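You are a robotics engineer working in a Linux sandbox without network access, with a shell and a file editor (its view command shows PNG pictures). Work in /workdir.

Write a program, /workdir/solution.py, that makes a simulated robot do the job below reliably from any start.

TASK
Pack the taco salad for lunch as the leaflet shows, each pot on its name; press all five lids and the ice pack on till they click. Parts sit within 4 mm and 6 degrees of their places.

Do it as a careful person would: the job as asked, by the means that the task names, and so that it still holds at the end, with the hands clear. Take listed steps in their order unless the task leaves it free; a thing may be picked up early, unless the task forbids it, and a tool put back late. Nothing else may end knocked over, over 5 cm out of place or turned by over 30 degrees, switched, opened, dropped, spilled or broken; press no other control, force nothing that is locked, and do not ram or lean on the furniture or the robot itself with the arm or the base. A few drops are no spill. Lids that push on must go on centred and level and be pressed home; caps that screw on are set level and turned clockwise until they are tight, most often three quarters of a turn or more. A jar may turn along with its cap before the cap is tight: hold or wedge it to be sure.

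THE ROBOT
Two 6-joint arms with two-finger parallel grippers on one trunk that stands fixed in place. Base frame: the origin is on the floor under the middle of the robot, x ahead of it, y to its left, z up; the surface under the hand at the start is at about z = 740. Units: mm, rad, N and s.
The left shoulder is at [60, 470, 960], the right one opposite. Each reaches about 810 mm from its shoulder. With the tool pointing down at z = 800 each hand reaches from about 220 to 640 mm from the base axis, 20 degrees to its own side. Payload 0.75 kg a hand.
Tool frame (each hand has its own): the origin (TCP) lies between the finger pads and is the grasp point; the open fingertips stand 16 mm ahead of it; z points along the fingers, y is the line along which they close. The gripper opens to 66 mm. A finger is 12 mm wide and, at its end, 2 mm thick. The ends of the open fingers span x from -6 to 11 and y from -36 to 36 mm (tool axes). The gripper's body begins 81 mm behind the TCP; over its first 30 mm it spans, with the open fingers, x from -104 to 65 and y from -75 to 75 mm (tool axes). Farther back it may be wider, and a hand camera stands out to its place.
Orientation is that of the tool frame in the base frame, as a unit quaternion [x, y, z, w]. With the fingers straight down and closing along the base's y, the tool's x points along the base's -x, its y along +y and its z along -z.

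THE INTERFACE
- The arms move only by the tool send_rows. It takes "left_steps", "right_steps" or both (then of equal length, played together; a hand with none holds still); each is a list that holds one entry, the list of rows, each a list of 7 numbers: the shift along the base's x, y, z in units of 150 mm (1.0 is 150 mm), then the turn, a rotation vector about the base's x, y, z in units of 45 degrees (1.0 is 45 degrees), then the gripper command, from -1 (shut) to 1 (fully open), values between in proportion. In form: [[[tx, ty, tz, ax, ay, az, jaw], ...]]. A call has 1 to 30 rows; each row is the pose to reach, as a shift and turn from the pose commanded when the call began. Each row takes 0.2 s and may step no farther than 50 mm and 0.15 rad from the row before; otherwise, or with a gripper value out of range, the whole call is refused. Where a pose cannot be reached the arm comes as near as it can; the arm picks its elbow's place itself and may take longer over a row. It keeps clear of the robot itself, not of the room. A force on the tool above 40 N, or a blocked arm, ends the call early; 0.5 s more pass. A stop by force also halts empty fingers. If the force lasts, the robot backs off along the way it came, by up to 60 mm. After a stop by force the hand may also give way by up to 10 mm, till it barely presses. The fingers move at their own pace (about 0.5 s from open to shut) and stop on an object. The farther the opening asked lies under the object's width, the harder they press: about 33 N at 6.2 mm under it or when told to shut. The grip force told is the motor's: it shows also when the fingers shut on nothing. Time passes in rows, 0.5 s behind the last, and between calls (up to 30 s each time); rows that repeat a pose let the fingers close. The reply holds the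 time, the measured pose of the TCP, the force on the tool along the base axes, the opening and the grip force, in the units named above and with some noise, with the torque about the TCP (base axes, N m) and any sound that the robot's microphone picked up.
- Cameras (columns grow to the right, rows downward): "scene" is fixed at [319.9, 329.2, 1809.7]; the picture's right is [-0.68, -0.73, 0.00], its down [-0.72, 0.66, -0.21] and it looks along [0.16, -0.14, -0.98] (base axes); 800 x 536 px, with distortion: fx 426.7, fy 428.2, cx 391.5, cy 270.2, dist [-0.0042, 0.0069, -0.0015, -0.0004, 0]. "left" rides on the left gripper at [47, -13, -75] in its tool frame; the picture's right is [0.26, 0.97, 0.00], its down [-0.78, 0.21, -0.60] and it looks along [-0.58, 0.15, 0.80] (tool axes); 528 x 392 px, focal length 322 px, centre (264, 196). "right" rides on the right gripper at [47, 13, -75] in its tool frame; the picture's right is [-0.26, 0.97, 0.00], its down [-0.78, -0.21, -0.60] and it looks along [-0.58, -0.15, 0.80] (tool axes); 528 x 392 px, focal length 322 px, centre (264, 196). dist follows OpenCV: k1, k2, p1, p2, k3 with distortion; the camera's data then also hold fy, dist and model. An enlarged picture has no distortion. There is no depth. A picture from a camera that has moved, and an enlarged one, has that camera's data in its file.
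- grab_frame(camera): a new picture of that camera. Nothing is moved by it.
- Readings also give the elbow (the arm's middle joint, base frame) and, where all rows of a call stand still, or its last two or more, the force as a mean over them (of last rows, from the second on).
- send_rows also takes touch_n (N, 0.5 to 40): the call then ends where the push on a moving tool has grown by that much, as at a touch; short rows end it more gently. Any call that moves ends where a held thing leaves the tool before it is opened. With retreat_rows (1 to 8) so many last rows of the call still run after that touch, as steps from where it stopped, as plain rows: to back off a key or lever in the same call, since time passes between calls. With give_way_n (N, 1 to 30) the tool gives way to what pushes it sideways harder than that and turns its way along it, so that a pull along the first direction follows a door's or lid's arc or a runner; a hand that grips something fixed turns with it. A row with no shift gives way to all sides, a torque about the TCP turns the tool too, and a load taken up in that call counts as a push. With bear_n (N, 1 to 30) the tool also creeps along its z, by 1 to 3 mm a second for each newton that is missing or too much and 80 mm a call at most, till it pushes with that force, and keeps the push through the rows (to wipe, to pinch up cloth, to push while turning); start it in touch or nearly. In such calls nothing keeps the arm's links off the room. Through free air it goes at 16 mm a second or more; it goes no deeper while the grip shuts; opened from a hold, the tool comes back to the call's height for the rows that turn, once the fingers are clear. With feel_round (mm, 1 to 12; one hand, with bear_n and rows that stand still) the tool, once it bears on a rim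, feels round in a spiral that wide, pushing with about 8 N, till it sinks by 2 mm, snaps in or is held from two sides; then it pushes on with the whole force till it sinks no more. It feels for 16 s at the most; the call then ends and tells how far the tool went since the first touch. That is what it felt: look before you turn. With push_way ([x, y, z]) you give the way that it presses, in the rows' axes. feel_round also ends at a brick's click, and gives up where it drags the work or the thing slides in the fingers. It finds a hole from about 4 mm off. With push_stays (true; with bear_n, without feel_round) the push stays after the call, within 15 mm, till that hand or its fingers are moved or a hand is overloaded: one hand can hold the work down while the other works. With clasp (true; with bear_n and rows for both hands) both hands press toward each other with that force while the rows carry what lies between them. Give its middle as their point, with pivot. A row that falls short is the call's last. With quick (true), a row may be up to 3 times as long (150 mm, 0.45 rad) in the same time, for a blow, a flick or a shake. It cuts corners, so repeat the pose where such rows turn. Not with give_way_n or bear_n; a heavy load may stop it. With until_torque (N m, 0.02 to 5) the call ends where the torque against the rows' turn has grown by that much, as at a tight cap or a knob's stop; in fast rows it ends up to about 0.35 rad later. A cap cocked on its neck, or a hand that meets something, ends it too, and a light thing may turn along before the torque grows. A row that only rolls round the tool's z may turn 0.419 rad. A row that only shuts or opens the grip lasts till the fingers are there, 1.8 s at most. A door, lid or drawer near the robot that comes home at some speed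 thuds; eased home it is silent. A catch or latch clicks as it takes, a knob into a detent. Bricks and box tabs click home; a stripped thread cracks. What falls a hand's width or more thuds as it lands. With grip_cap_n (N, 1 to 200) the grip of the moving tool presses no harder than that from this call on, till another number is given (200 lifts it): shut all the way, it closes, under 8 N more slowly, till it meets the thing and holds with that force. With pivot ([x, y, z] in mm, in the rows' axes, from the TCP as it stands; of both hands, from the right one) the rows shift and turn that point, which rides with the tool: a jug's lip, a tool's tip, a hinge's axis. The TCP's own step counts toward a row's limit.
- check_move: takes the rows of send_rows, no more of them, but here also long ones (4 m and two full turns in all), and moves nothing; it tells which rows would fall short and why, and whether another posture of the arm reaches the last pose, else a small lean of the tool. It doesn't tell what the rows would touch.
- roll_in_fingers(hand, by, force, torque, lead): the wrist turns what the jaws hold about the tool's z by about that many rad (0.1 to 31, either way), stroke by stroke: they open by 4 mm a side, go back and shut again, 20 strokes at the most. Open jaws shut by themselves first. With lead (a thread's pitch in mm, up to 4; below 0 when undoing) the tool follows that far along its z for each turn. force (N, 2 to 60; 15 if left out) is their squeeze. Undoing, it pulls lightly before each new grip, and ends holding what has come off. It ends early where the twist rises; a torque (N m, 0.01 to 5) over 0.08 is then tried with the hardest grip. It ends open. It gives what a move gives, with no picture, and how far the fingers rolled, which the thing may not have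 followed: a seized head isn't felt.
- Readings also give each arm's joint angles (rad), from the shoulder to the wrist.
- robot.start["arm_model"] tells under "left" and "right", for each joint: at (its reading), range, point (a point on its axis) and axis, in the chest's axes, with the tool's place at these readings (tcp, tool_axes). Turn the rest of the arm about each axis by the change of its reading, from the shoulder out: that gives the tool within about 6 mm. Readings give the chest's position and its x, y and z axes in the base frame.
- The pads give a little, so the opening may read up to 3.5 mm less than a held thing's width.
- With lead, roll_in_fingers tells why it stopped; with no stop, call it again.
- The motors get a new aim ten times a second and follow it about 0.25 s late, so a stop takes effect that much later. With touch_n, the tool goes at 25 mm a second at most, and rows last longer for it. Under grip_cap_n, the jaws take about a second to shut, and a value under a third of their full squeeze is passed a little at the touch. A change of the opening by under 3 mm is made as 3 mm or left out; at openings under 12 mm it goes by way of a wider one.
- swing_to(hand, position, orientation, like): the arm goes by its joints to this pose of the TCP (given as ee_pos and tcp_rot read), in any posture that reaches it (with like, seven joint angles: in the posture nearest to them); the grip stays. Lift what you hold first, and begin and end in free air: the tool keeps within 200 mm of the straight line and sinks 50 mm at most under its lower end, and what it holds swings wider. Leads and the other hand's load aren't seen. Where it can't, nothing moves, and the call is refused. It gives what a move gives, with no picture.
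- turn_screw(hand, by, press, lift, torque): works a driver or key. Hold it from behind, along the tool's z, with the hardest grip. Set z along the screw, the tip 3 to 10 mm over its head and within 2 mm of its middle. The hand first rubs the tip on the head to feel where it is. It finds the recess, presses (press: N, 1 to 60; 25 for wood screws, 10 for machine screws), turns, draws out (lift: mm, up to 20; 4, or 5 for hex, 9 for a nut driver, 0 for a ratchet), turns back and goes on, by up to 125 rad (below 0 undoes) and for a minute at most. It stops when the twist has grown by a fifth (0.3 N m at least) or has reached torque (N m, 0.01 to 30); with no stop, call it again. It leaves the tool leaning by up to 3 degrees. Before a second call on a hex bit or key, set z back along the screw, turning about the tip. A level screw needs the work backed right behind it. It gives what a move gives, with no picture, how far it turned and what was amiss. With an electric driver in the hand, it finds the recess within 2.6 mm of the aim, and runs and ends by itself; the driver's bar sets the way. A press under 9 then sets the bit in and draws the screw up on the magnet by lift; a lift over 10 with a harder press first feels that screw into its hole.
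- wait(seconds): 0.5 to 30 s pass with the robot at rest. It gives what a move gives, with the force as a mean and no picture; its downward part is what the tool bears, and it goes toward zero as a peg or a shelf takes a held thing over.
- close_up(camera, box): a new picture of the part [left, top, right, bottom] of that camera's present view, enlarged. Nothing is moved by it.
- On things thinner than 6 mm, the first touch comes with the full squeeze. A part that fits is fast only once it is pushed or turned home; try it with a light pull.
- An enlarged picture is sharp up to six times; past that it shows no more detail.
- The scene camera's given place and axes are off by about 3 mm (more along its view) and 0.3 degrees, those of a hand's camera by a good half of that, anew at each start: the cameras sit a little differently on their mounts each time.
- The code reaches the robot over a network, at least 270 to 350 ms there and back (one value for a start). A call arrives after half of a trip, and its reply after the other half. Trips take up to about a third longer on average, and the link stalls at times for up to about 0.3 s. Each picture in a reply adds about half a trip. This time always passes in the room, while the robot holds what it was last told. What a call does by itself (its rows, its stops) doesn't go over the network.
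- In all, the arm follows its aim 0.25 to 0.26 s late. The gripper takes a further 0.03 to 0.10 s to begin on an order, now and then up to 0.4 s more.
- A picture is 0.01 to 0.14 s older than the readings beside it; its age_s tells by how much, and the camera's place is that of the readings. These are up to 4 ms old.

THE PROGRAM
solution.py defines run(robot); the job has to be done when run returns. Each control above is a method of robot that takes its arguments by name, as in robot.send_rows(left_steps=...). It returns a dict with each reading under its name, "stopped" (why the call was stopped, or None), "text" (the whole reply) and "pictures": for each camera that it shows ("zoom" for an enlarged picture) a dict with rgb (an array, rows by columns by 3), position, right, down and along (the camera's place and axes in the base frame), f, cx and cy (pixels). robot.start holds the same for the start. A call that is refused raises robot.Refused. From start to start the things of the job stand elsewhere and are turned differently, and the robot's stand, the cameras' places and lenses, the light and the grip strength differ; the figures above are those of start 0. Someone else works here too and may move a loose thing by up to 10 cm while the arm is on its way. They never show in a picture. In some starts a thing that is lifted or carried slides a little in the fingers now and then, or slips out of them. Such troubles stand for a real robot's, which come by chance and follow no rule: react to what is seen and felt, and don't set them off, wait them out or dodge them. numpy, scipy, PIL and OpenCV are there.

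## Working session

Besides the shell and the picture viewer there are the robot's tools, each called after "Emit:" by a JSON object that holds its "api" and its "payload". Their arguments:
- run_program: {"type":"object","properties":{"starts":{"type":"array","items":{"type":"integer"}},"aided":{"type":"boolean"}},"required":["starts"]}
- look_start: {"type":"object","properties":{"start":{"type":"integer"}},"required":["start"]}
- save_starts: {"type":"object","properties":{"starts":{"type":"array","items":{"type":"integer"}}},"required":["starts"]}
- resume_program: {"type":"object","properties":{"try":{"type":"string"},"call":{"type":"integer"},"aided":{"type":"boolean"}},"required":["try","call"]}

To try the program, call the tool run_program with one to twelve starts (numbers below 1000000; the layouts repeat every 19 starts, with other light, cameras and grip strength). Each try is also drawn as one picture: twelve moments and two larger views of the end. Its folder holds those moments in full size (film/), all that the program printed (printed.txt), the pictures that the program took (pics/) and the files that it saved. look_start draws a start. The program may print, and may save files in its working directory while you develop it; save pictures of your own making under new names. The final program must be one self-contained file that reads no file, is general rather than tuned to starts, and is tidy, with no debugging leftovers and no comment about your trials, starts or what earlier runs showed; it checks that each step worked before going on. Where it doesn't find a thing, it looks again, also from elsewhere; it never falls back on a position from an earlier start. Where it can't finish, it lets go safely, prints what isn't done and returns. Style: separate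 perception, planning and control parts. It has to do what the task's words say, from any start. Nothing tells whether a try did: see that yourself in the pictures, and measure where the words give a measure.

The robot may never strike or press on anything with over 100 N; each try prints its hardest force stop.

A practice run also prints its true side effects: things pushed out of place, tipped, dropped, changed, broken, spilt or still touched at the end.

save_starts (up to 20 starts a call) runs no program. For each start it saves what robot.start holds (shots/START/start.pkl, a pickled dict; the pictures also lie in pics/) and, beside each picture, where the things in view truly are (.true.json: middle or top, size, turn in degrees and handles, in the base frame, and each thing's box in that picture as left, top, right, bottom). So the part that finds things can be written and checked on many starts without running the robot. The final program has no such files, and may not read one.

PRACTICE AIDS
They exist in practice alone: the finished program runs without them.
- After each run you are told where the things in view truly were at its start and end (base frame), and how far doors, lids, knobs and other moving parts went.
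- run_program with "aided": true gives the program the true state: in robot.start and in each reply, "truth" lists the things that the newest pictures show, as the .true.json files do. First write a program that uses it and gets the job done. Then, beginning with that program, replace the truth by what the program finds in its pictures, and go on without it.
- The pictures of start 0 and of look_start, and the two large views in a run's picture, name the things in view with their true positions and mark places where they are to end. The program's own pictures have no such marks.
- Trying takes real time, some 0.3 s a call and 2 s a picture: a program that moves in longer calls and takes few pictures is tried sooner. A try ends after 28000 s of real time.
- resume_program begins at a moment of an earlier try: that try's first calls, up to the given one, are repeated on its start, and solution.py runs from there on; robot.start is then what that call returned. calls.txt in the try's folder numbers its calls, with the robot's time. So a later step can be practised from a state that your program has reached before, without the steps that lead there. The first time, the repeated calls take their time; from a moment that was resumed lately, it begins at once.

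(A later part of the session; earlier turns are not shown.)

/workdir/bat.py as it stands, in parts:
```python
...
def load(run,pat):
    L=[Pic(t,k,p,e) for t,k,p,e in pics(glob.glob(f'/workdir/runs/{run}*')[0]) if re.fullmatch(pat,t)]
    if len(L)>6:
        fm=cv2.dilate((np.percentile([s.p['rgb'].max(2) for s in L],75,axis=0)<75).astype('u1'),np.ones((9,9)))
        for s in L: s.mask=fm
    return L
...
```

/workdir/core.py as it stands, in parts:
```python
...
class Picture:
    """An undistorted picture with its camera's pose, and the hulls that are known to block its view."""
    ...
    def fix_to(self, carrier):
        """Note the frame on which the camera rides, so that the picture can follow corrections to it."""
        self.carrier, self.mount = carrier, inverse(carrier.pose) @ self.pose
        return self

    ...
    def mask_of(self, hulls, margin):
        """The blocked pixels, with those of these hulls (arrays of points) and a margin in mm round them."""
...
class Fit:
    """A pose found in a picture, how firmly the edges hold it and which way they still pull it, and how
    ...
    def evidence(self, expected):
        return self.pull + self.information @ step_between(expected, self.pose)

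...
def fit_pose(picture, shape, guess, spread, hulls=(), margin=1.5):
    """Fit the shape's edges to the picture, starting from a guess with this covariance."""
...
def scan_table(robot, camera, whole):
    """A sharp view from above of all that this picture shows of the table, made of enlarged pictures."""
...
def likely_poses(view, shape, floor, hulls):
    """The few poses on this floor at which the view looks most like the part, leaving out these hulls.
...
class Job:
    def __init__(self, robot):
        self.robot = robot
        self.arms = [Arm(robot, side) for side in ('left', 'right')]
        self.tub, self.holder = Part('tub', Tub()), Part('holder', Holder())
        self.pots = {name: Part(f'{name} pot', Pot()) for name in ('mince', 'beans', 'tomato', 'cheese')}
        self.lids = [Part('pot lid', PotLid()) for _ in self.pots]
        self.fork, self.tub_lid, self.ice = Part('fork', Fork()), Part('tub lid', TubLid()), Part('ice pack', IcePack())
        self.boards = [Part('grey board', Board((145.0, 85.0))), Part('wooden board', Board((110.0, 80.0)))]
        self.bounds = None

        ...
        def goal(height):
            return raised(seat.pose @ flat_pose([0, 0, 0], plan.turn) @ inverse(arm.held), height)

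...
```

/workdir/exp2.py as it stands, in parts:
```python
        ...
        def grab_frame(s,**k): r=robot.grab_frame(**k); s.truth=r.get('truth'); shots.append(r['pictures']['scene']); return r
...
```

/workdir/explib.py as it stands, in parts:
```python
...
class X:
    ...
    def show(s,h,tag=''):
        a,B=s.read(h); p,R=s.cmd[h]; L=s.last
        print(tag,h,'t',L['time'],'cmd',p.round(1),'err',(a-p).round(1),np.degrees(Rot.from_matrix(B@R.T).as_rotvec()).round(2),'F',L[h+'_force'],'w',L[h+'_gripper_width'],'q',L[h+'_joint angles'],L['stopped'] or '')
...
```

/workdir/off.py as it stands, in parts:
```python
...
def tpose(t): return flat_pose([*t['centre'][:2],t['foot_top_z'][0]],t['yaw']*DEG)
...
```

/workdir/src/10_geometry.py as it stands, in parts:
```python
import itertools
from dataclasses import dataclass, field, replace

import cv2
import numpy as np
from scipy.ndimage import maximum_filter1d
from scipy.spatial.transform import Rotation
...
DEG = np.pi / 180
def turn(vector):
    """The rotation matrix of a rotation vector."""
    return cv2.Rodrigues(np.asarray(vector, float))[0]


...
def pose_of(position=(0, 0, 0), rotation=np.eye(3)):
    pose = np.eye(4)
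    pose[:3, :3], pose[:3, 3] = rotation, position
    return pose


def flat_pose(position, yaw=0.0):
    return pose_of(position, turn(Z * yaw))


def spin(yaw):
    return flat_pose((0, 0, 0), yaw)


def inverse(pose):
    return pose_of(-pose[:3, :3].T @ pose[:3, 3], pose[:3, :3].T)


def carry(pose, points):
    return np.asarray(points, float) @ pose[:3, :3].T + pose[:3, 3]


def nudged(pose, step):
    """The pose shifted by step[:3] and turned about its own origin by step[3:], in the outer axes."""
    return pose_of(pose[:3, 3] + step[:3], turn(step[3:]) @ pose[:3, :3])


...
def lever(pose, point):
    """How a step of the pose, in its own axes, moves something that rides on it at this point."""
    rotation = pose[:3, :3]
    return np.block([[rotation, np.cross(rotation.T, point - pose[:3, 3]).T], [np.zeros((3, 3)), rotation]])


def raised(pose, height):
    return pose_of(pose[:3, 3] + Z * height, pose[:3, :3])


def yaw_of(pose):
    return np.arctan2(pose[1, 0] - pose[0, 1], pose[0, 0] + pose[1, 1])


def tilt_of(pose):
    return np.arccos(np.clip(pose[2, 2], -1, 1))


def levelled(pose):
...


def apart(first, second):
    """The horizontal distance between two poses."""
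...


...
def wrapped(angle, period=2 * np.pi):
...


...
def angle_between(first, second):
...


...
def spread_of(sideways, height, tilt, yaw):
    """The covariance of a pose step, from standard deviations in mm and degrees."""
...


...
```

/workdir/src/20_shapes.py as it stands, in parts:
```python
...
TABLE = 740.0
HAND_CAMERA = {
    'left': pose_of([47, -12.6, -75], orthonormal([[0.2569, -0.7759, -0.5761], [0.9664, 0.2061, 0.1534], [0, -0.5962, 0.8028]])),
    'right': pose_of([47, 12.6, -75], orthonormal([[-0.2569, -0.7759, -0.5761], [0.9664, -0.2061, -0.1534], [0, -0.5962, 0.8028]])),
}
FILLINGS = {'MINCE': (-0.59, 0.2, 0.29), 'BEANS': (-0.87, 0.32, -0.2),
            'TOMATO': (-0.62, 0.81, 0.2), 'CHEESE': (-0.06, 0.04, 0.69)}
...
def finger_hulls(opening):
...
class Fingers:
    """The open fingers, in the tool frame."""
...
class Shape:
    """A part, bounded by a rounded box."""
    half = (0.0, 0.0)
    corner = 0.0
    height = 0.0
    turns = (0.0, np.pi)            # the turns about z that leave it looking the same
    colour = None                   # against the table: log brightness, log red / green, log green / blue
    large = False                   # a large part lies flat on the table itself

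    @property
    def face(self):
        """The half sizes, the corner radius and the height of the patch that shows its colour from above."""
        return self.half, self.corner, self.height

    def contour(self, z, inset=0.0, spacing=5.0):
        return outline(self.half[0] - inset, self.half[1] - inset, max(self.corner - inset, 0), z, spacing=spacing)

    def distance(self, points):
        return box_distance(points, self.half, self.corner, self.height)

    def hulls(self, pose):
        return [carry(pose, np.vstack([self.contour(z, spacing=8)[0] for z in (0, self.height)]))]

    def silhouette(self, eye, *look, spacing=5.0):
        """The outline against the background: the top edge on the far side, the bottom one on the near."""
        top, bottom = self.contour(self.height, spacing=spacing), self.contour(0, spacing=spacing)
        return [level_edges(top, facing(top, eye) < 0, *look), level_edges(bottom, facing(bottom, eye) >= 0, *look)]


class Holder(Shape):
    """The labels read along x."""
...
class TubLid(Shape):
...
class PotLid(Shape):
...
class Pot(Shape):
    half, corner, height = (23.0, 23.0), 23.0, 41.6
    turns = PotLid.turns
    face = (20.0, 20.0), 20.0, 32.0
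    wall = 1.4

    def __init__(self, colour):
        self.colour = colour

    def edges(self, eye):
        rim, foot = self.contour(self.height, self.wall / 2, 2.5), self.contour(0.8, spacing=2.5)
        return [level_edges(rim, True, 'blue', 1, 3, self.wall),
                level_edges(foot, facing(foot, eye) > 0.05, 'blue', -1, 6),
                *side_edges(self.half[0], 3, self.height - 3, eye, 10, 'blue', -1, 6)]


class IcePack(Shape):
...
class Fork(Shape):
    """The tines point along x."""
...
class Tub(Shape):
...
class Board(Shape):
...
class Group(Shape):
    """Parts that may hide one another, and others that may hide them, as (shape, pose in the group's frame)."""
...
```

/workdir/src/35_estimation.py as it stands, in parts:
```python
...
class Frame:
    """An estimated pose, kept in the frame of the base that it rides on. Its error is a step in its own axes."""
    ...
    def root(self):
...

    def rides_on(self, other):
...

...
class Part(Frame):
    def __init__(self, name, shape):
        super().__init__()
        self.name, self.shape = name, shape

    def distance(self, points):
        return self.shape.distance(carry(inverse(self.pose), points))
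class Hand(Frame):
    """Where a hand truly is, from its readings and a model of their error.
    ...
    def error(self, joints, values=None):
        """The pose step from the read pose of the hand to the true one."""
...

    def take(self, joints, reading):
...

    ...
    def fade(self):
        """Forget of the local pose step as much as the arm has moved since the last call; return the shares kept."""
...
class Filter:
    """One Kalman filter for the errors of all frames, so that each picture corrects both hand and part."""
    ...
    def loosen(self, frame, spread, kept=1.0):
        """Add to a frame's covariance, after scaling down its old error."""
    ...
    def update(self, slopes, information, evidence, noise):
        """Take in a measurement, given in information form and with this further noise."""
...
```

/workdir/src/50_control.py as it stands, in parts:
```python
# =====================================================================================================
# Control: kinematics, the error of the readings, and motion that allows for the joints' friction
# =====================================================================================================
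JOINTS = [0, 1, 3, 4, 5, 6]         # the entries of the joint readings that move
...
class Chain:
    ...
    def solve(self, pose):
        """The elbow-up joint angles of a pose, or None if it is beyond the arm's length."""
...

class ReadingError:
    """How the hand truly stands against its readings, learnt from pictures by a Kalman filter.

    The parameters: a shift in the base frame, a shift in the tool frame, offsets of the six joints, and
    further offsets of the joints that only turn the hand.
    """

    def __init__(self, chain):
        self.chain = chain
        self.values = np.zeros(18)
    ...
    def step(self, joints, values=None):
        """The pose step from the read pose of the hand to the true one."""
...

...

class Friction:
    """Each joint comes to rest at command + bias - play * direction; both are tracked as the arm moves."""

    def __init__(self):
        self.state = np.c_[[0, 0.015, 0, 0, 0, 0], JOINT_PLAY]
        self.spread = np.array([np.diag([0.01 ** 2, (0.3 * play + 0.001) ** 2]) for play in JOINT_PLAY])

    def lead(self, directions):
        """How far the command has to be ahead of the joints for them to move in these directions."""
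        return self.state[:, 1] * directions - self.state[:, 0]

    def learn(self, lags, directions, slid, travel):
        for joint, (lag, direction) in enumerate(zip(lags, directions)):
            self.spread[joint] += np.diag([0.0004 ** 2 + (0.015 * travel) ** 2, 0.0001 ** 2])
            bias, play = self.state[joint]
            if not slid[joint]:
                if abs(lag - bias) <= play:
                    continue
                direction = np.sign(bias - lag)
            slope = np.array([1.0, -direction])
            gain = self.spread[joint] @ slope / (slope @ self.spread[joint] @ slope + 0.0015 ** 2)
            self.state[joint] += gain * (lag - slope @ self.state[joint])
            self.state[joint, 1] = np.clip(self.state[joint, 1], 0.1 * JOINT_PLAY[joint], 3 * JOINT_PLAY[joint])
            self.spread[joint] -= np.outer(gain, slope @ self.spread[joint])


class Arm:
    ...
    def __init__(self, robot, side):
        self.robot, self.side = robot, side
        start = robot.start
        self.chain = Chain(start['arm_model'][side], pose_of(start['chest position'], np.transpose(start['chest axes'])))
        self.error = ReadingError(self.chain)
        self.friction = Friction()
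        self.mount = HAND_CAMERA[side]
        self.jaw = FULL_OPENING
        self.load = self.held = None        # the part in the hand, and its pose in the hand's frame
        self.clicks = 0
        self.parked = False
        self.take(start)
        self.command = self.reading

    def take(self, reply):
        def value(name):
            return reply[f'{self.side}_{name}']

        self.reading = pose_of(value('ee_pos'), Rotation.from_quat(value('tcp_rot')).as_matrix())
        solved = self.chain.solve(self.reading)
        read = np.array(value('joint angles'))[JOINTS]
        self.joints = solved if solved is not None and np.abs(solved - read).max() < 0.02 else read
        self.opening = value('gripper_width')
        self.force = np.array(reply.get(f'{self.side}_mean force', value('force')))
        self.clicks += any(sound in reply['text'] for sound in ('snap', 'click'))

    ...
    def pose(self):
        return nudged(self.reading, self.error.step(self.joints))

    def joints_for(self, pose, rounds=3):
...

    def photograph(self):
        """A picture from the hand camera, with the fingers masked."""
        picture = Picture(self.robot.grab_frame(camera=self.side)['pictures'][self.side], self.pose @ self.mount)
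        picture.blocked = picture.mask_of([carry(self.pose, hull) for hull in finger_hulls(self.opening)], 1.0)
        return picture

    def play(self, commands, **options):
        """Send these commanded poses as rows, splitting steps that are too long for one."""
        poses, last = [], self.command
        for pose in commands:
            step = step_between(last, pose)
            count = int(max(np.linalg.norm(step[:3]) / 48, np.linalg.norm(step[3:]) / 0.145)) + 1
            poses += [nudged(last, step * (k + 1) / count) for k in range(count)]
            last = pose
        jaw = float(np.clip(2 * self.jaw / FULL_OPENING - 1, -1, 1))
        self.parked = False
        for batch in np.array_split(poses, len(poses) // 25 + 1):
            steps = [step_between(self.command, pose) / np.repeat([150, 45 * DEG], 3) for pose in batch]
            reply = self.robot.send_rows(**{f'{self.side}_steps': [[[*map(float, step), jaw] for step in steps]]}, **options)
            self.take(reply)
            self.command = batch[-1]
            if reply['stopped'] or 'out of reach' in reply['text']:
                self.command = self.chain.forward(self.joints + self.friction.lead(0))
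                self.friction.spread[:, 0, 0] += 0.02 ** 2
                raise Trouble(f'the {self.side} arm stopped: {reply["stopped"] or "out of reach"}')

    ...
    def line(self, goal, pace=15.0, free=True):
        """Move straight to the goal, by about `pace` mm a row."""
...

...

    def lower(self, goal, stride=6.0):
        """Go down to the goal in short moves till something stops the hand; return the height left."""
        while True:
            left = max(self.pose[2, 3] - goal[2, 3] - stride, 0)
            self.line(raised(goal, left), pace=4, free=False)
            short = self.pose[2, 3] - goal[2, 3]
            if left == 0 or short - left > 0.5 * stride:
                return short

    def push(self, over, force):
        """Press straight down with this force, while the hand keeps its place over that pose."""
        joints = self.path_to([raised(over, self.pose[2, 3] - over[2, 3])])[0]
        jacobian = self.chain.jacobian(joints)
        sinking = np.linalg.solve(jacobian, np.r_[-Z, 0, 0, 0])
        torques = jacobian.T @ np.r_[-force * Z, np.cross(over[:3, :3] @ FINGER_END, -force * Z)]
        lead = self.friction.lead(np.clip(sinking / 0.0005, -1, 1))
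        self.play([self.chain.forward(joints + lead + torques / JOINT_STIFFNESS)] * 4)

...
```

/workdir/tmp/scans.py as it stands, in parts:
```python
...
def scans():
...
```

```bash
cd /workdir && cat > src/45_sight.py <<'E'


# =====================================================================================================
# Perception: the things of the job, and what pictures tell about them
# =====================================================================================================

SEARCH_MARGIN = spread_of(1, 1, 0.3, 0.3)
LEAST_SUPPORT = 0.55
MOST_SURPRISE = 25.0
IN_FINGERS = np.diag(np.square([0.8, 0.3, 0.8, 0.5 * DEG, 1 * DEG, 0.5 * DEG]))       # in the tool's axes
SLID_IN_FINGERS = np.diag(np.square([5, 0.5, 5, 2 * DEG, 9 * DEG, 2 * DEG]))


def doubt_about(shape, sideways, height, tilt):
    return spread_of(sideways, height, tilt, min(sideways / shape.half[0] / DEG, 20))


def fit_noise(picture, shape, fit):
    """The part of a fit's error that more edge points would not lessen. It is largest along the line of sight."""
    sight = fit.pose[:3, 3] - picture.pose[:3, 3]
    distance = np.linalg.norm(sight)
    blur = (0.1 + 0.3 * distance / picture.focal) * (1 + 180 * (1 - fit.support) ** 2 / np.sqrt(fit.found))
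    noise = spread_of(blur, blur, *[0.1 + blur / shape.half[0] / DEG / 2] * 2)
    noise[:3, :3] += np.outer(sight, sight) * (blur / 2 / min(shape.half)) ** 2
    return noise


def find_mount(arm):
    """Where the camera sits on the hand, from the open fingers in its picture; None if they do not show."""
    picture = Picture(arm.grab_frame(), HAND_CAMERA[arm.side])
    fit = fit_pose(picture, Fingers(arm.opening), np.eye(4), spread_of(2, 2, 0.25, 0.25))
    return inverse(fit.pose) @ HAND_CAMERA[arm.side] if fit.support > 0.6 else None


class World:
    def __init__(self, hands):
        self.tub, self.holder = Part('tub', Tub()), Part('holder', Holder())
        self.pots = {name: Part(f'{name.lower()} pot', Pot(colour)) for name, colour in FILLINGS.items()}
        self.lids = [Part('pot lid', PotLid()) for _ in self.pots]
        self.fork, self.tub_lid, self.ice = Part('fork', Fork()), Part('tub lid', TubLid()), Part('ice pack', IcePack())
        self.boards = [Part('grey board', Board((145.0, 85.0), (0.12, -0.26, -0.43))), Part('wooden board', Board((110.0, 80.0)))]
        self.everything = [self.tub_lid, self.holder, self.tub, *self.lids, self.ice, self.fork, *self.pots.values(), *self.boards]
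        self.filter, self.scene = Filter(), Frame()
        for hand in hands:
            self.filter.loosen(hand, Hand.SPREAD)

    @property
    def parts(self):
        """All that lies at a known place and is not in a hand."""
        return [part for part in self.everything if part.local is not None and isinstance(part.root, Part)]

    def others(self, part):
        return [other for other in self.parts if not other.rides_on(part)]

    def put(self, part, pose, spread, base=None):
        """Start the part's estimate anew."""
        part.base, part.local = base, pose if base is None else inverse(base.pose) @ pose
        part.checked = False
        self.filter.loosen(part, spread, kept=0)

    def put_in_hand(self, part, hand, grip):
        """The pads have squared and centred the part that was taken with this grip."""
        held = inverse(hand.pose) @ part.pose
        pinch = carry(held, grip[:3, 3])
        squared = pose_of(pinch * [1, 0, 1], turn(np.cross(held[:3, :3] @ grip[:3, 1], Y))) @ pose_of(-pinch) @ held
        to_part = lever(inverse(squared), np.zeros(3))
        self.put(part, hand.pose @ squared, to_part @ IN_FINGERS @ to_part.T, hand)

    def jostle(self, part):
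        """Something touched the part, so that the large parts under it may have slid a little."""
        while part is not None:
            if part.shape.large:
                self.filter.loosen(part, doubt_about(part.shape, 1, 0, 0))
            part = part.base

    # ---- pictures

    def photograph(self, arm):
        """A picture from a hand camera, with the fingers masked."""
        picture = Picture(arm.grab_frame())
        kept = arm.hand.fade()
        self.filter.loosen(arm.hand, Hand.SPREAD * (1 - kept ** 2), kept)
        picture.pose = arm.pose @ arm.mount
        picture.blocked = picture.mask_of([carry(arm.pose, hull) for hull in finger_hulls(arm.opening)], 1.0)
        return picture.fix_to(arm.hand)

    def scan_by_hand(self, arm):
        return scan_table(arm.robot, arm.side, self.photograph(arm)).fix_to(arm.hand)

    def scan_by_scene_camera(self, robot):
        picture = Picture(robot.grab_frame(camera='scene')['pictures']['scene'])
        if self.scene.local is None:
            self.scene.local = picture.told
            self.filter.loosen(self.scene, spread_of(4, 8, 0.35, 0.35))
        picture.pose = self.scene.pose
        return scan_table(robot, 'scene', picture).fix_to(self.scene)

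    # ---- measuring

    def appearance(self, part):
        """The part's edges, with those of what sits well on the holder, less what other parts hide."""
        if isinstance(part.root, Hand):
            return part.shape
        members = [part] + [other for other in self.parts if part is self.holder and other.checked
                            and other is not part and other.rides_on(part)]
        bystanders = [other for other in self.parts if other not in members + self.boards + [self.tub]
                      and apart(other.pose, part.pose) < other.shape.half[0] + part.shape.half[0] + 30]
        to_part = inverse(part.pose)
        return Group(*([(other.shape, to_part @ other.pose) for other in parts] for parts in (members, bystanders)))

    def held_hulls(self, part):
        loads = [other for other in self.everything if other is not part and isinstance(other.root, Hand)]
        return [hull for load in loads for hull in load.shape.hulls(load.pose)]

    def doubts(self, part):
        """The ways in which the part may be farther from its estimate than was thought: (frame, covariance)."""
        doubts = [(part, np.zeros((6, 6)))]
        if isinstance(part.root, Hand):
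            to_part = lever(inverse(part.local), np.zeros(3))
            return doubts + [(part, to_part @ SLID_IN_FINGERS @ to_part.T * scale) for scale in (0.1, 1)]
        doubts.append((part.root, doubt_about(part.root.shape, 7, 0, 0)))
        if part.base is not None or not part.shape.large:
            doubts.append((part, doubt_about(part.shape, 5, 5, 3 if part.shape.large else 9)))
        return doubts

    def slopes(self, picture, part, point):
        return self.filter.slopes(part, point) - self.filter.slopes(picture.carrier, point)

    def absorb(self, picture, part, fit):
        noise = fit_noise(picture, part.shape, fit)
        swing = 0.12 * angle_between(part.pose[:3, 2], fit.pose[:3, 2])
        noise += np.diag(np.repeat([swing * np.linalg.norm(fit.pose[:3, 3] - picture.pose[:3, 3]), swing], 3) ** 2)
        self.filter.update(self.slopes(picture, part, fit.pose[:3, 3]), fit.information, fit.evidence(part.pose), noise)
        picture.pose = picture.carrier.pose @ picture.mount

    def measure(self, picture, part):
        """Correct the estimates from the part's edges near where it is expected. Returns True if it is
        seen there, False if it is not, and None if too little of that place is in view to tell."""
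        shape, pose, hulls = self.appearance(part), part.pose, self.held_hulls(part)
        slopes = self.slopes(picture, part, pose[:3, 3])
        options = []
        for frame, doubt in self.doubts(part):
            effect = frame.effect(pose[:3, 3])
            spread = slopes @ self.filter.spread @ slopes.T + effect @ doubt @ effect.T
            fit = fit_pose(picture, shape, pose, 2 * spread + SEARCH_MARGIN, hulls)
            if not options and fit.sought < 20:
                return None
            if fit.support >= LEAST_SUPPORT and fit.found >= 15:
                surprise = fit.surprise(pose, spread + fit_noise(picture, part.shape, fit))
                options.append((fit, max(surprise, MOST_SURPRISE), frame, doubt))
                if fit.support > 0.93 and surprise < MOST_SURPRISE:
                    break
            else:
                options.append((Fit(pose), np.inf, frame, doubt))
        best = max(option[0].merit for option in options)
        if best <= 0:
            return False
        fit, _, frame, doubt = min((option for option in options if option[0].merit > 0.9 * best), key=lambda option: option[1])
        self.filter.loosen(frame, doubt)
        self.absorb(picture, part, fit)
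        return True

    # ---- finding

    def landmark(self, part):
        """What shows best where this loose part is: itself, or the topmost large part on it."""
        return next((other for other in (self.tub_lid, self.holder) if other.rides_on(part)), part)

    def find(self, view, part, found):
        """Seek a loose part all over the view, apart from those found already; return whether it is there."""
        mark = self.landmark(part)
        shape = mark.shape if mark is part else self.appearance(mark)
        floor = mark.pose[2, 3] if mark is not part else TABLE if part.shape.large else TABLE + 5
        hulls = [hull for other in found if other not in self.boards for hull in other.shape.hulls(other.pose)]
        options = []
        for score, pose in likely_poses(view, mark.shape, floor, hulls):
            slopes = self.filter.slopes(view.carrier, pose[:3, 3])
            camera = slopes @ self.filter.spread @ slopes.T
            sight = (pose - view.pose)[:3, 3] / (pose - view.pose)[2, 3]
            spread = spread_of(5, 2, 0.2, 3) + block_diag(np.outer(sight, sight) * camera[2, 2], camera[3:, 3:])
            for yaw in (0, np.pi)[:1 + (len(mark.shape.turns) <= 2)]:
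                fit = fit_pose(view, shape, pose @ spin(yaw), spread, hulls if part in self.boards else ())
                as_before = mark.local is not None and fit.pose[:3, 0] @ mark.pose[:3, 0] > 0
                if fit.found >= 25 and score + fit.support > mark.shape.least_match:
                    options.append((score + fit.support + 0.06 * as_before, fit))
        if not options:
            return False
        fit = max(options, key=lambda option: option[0])[1]
        pose = flat_pose([*fit.pose[:2, 3], floor], yaw_of(fit.pose))
        if mark is not part:
            pose = levelled(pose @ inverse(mark.pose) @ part.pose)
        self.put(part, pose, doubt_about(part.shape, 100, *((0.3, 0.05) if part.shape.large else (3, 1))))
        self.absorb(view, mark, fit)
        return True

    def find_all(self, view, missing):
        """Look for these loose parts, first where they were and then everywhere; return those still missing."""
        missing = [part for part in missing if part.local is None or not self.measure(view, self.landmark(part))]
        for part in list(missing):
            if self.find(view, part, [other for other in self.parts if other.root not in missing]):
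                missing.remove(part)
        return missing
E
python3 - <<'E'
s=open('/workdir/src/10_geometry.py').read()
s=s.replace("from scipy.ndimage","from scipy.linalg import block_diag\nfrom scipy.ndimage").replace("from dataclasses import dataclass, field, replace\n","from dataclasses import dataclass, field, replace\nfrom functools import partial\n")
open('/workdir/src/10_geometry.py','w').write(s)
s=open('/workdir/src/20_shapes.py').read()
s=s.replace("    large = False                   # a large part lies flat on the table itself\n","    large = False                   # a large part lies flat on the table itself\n    least_match = 1.0               # of colour and edges together, out of 2, for it to count as found\n")
s=s.replace("    face = (20.0, 20.0), 20.0, 32.0\n","    face, least_match = ((20.0, 20.0), 20.0, 32.0), 0.75\n")
open('/workdir/src/20_shapes.py','w').write(s)
s=open('/workdir/src/35_estimation.py').read()
s=s.replace("        self.name, self.shape = name, shape\n","        self.name, self.shape = name, shape\n        self.checked = False        # whether it has been seen to sit well on its base\n")
open('/workdir/src/35_estimation.py','w').write(s)
s=open('/workdir/src/50_control.py').read()
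a=s.index('class ReadingError:'); b=s.index('class Friction:')
s=s[:a]+s[b:]
s=s.replace("# Control: kinematics, the error of the readings, and motion that allows for the joints' friction","# Control: kinematics, and motion that allows for the joints' friction")
s=s.replace("self.error = ReadingError(self.chain)","self.hand = Hand(self.chain)")
s=s.replace("self.load = self.held = None        # the part in the hand, and its pose in the hand's frame","self.grip = self.load = None        # how the fingers are set on a part, and that part once it is lifted")
s=s.replace('''        self.command = self.reading

''','''        self.command = self.hand.reading

''')
s=s.replace('''        self.reading = pose_of(value('ee_pos'), Rotation.from_quat(value('tcp_rot')).as_matrix())
        solved = self.chain.solve(self.reading)
        read = np.array(value('joint angles'))[JOINTS]
        self.joints = solved if solved is not None and np.abs(solved - read).max() < 0.02 else read
''','''        reading = pose_of(value('ee_pos'), Rotation.from_quat(value('tcp_rot')).as_matrix())
        solved = self.chain.solve(reading)
        read = np.array(value('joint angles'))[JOINTS]
        self.hand.take(solved if solved is not None and np.abs(solved - read).max() < 0.02 else read, reading)
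''')
s=s.replace('''        return nudged(self.reading, self.error.step(self.joints))
''','''        return self.hand.pose

    @property
    def joints(self):
        return self.hand.joints
''')
s=s.replace("self.error.step(","self.hand.error(")
a=s.index('    def photograph(self):'); b=s.index('    def play(self')
s=s[:a]+'''    def grab_frame(self):
        reply = self.robot.grab_frame(camera=self.side)
        self.take(reply)
        return reply['pictures'][self.side]

'''+s[b:]
a=s.index('    def lower(self'); b=s.index('    def push(self')
s=s[:a]+'''    def lower(self, goal, stride=5.0):
        """Go down toward the goal in short moves till something stops the hand; return the height left."""
        left = self.pose[2, 3] - goal[2, 3]
        while left > 1:
            aim = left - left / np.ceil(left / stride)
            self.line(raised(goal, aim), pace=4, free=False)
            before, left = left, self.pose[2, 3] - goal[2, 3]
            if before - left < 0.4 * (before - aim):
                self.push(goal, 6)
                before, left = left, self.pose[2, 3] - goal[2, 3]
                if before - left < 0.8:
                    break
        return left

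'''+s[b:]
open('/workdir/src/50_control.py','w').write(s)
E
cat > tmp/a.py <<'E'
import sys; sys.path.insert(0,'tmp')
from scans import *
N={'tub':'salad tub','holder':'pot holder','fork':'travel fork','beans pot':'bean pot','grey board':'prep board','wooden board':'prep board'}
for s,v,T,start in scans():
    w=World([]); w.scene.local=v.pose; w.filter.loosen(w.scene,spread_of(4,8,.35,.35)); v.fix_to(w.scene); t0=time.process_time()
    m=w.find_all(v,w.everything); t1=time.process_time(); m2=w.find_all(v,w.everything); out=[]
    for p in w.parts:
        ts=[tpose(t) for t in T if t['name']==N.get(p.name,p.name)]; t=min(ts,key=lambda t:apart(t,p.pose))
        dy=0 if len(p.shape.turns)>2 else wrapped(yaw_of(t)-yaw_of(p.pose),np.pi if p.name not in('holder','fork') else 2*np.pi)/DEG
        if apart(t,p.pose)>8 or abs(dy)>3 or tilt_of(p.pose)>3*DEG: out.append(f'{p.name} {apart(t,p.pose):.0f} {dy:.0f} tilt {tilt_of(p.pose)/DEG:.0f}')
    print(s,'missing',[p.name for p in m],len(m2),'off',out,'cpu %.1f %.1f'%(t1-t0,time.process_time()-t1))
E
./r tmp/a.py
```

```text
0 missing [] 0 off ['pot lid 8 0 tilt 1', 'grey board 528 4 tilt 0'] cpu 9.3 1.2
1 missing [] 0 off ['beans pot 6 0 tilt 4', 'grey board 531 -1 tilt 0'] cpu 9.5 1.5
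3 missing ['ice pack', 'wooden board'] 1 off ['tub lid 8 0 tilt 0', 'holder 9 0 tilt 0', 'mince pot 6 0 tilt 17', 'grey board 542 -5 tilt 0'] cpu 9.5 2.7
4 missing [] 0 off ['ice pack 8 1 tilt 3'] cpu 10.1 1.4
7 missing [] 0 off ['ice pack 10 -1 tilt 6'] cpu 10.1 1.4
13 missing ['pot lid', 'ice pack', 'fork', 'mince pot', 'grey board', 'wooden board'] 6 off ['holder 10 1 tilt 0', 'tub 10 1 tilt 0', 'beans pot 13 0 tilt 1', 'tomato pot 14 0 tilt 1', 'cheese pot 13 0 tilt 0'] cpu 9.8 5.4
14 missing [] 0 off ['ice pack 6 0 tilt 12'] cpu 10.1 1.2
15 missing [] 0 off ['pot lid 3 0 tilt 10'] cpu 9.7 1.5
18 missing [] 0 off ['grey board 535 -13 tilt 0'] cpu 9.5 1.2
21 missing ['holder', 'mince pot', 'tomato pot', 'cheese pot', 'wooden board'] 5 off ['tub lid 12 1 tilt 0', 'tub 11 -1 tilt 0', 'pot lid 13 0 tilt 0', 'pot lid 12 0 tilt 0', 'pot lid 14 0 tilt 0', 'pot lid 12 0 tilt 0', 'ice pack 13 -0 tilt 0', 'fork 13 -0 tilt 0', 'beans pot 9 0 tilt 1', 'grey board 13 -0 tilt 0'] cpu 10.2 4.5
25 missing [] 0 off [] cpu 9.6 1.1
32 missing ['tub lid', 'holder', 'tub', 'pot lid', 'pot lid', 'pot lid', 'pot lid', 'fork', 'mince pot', 'beans pot', 'tomato pot', 'cheese pot', 'grey board', 'wooden board'] 14 off [] cpu 8.7 8.0
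```

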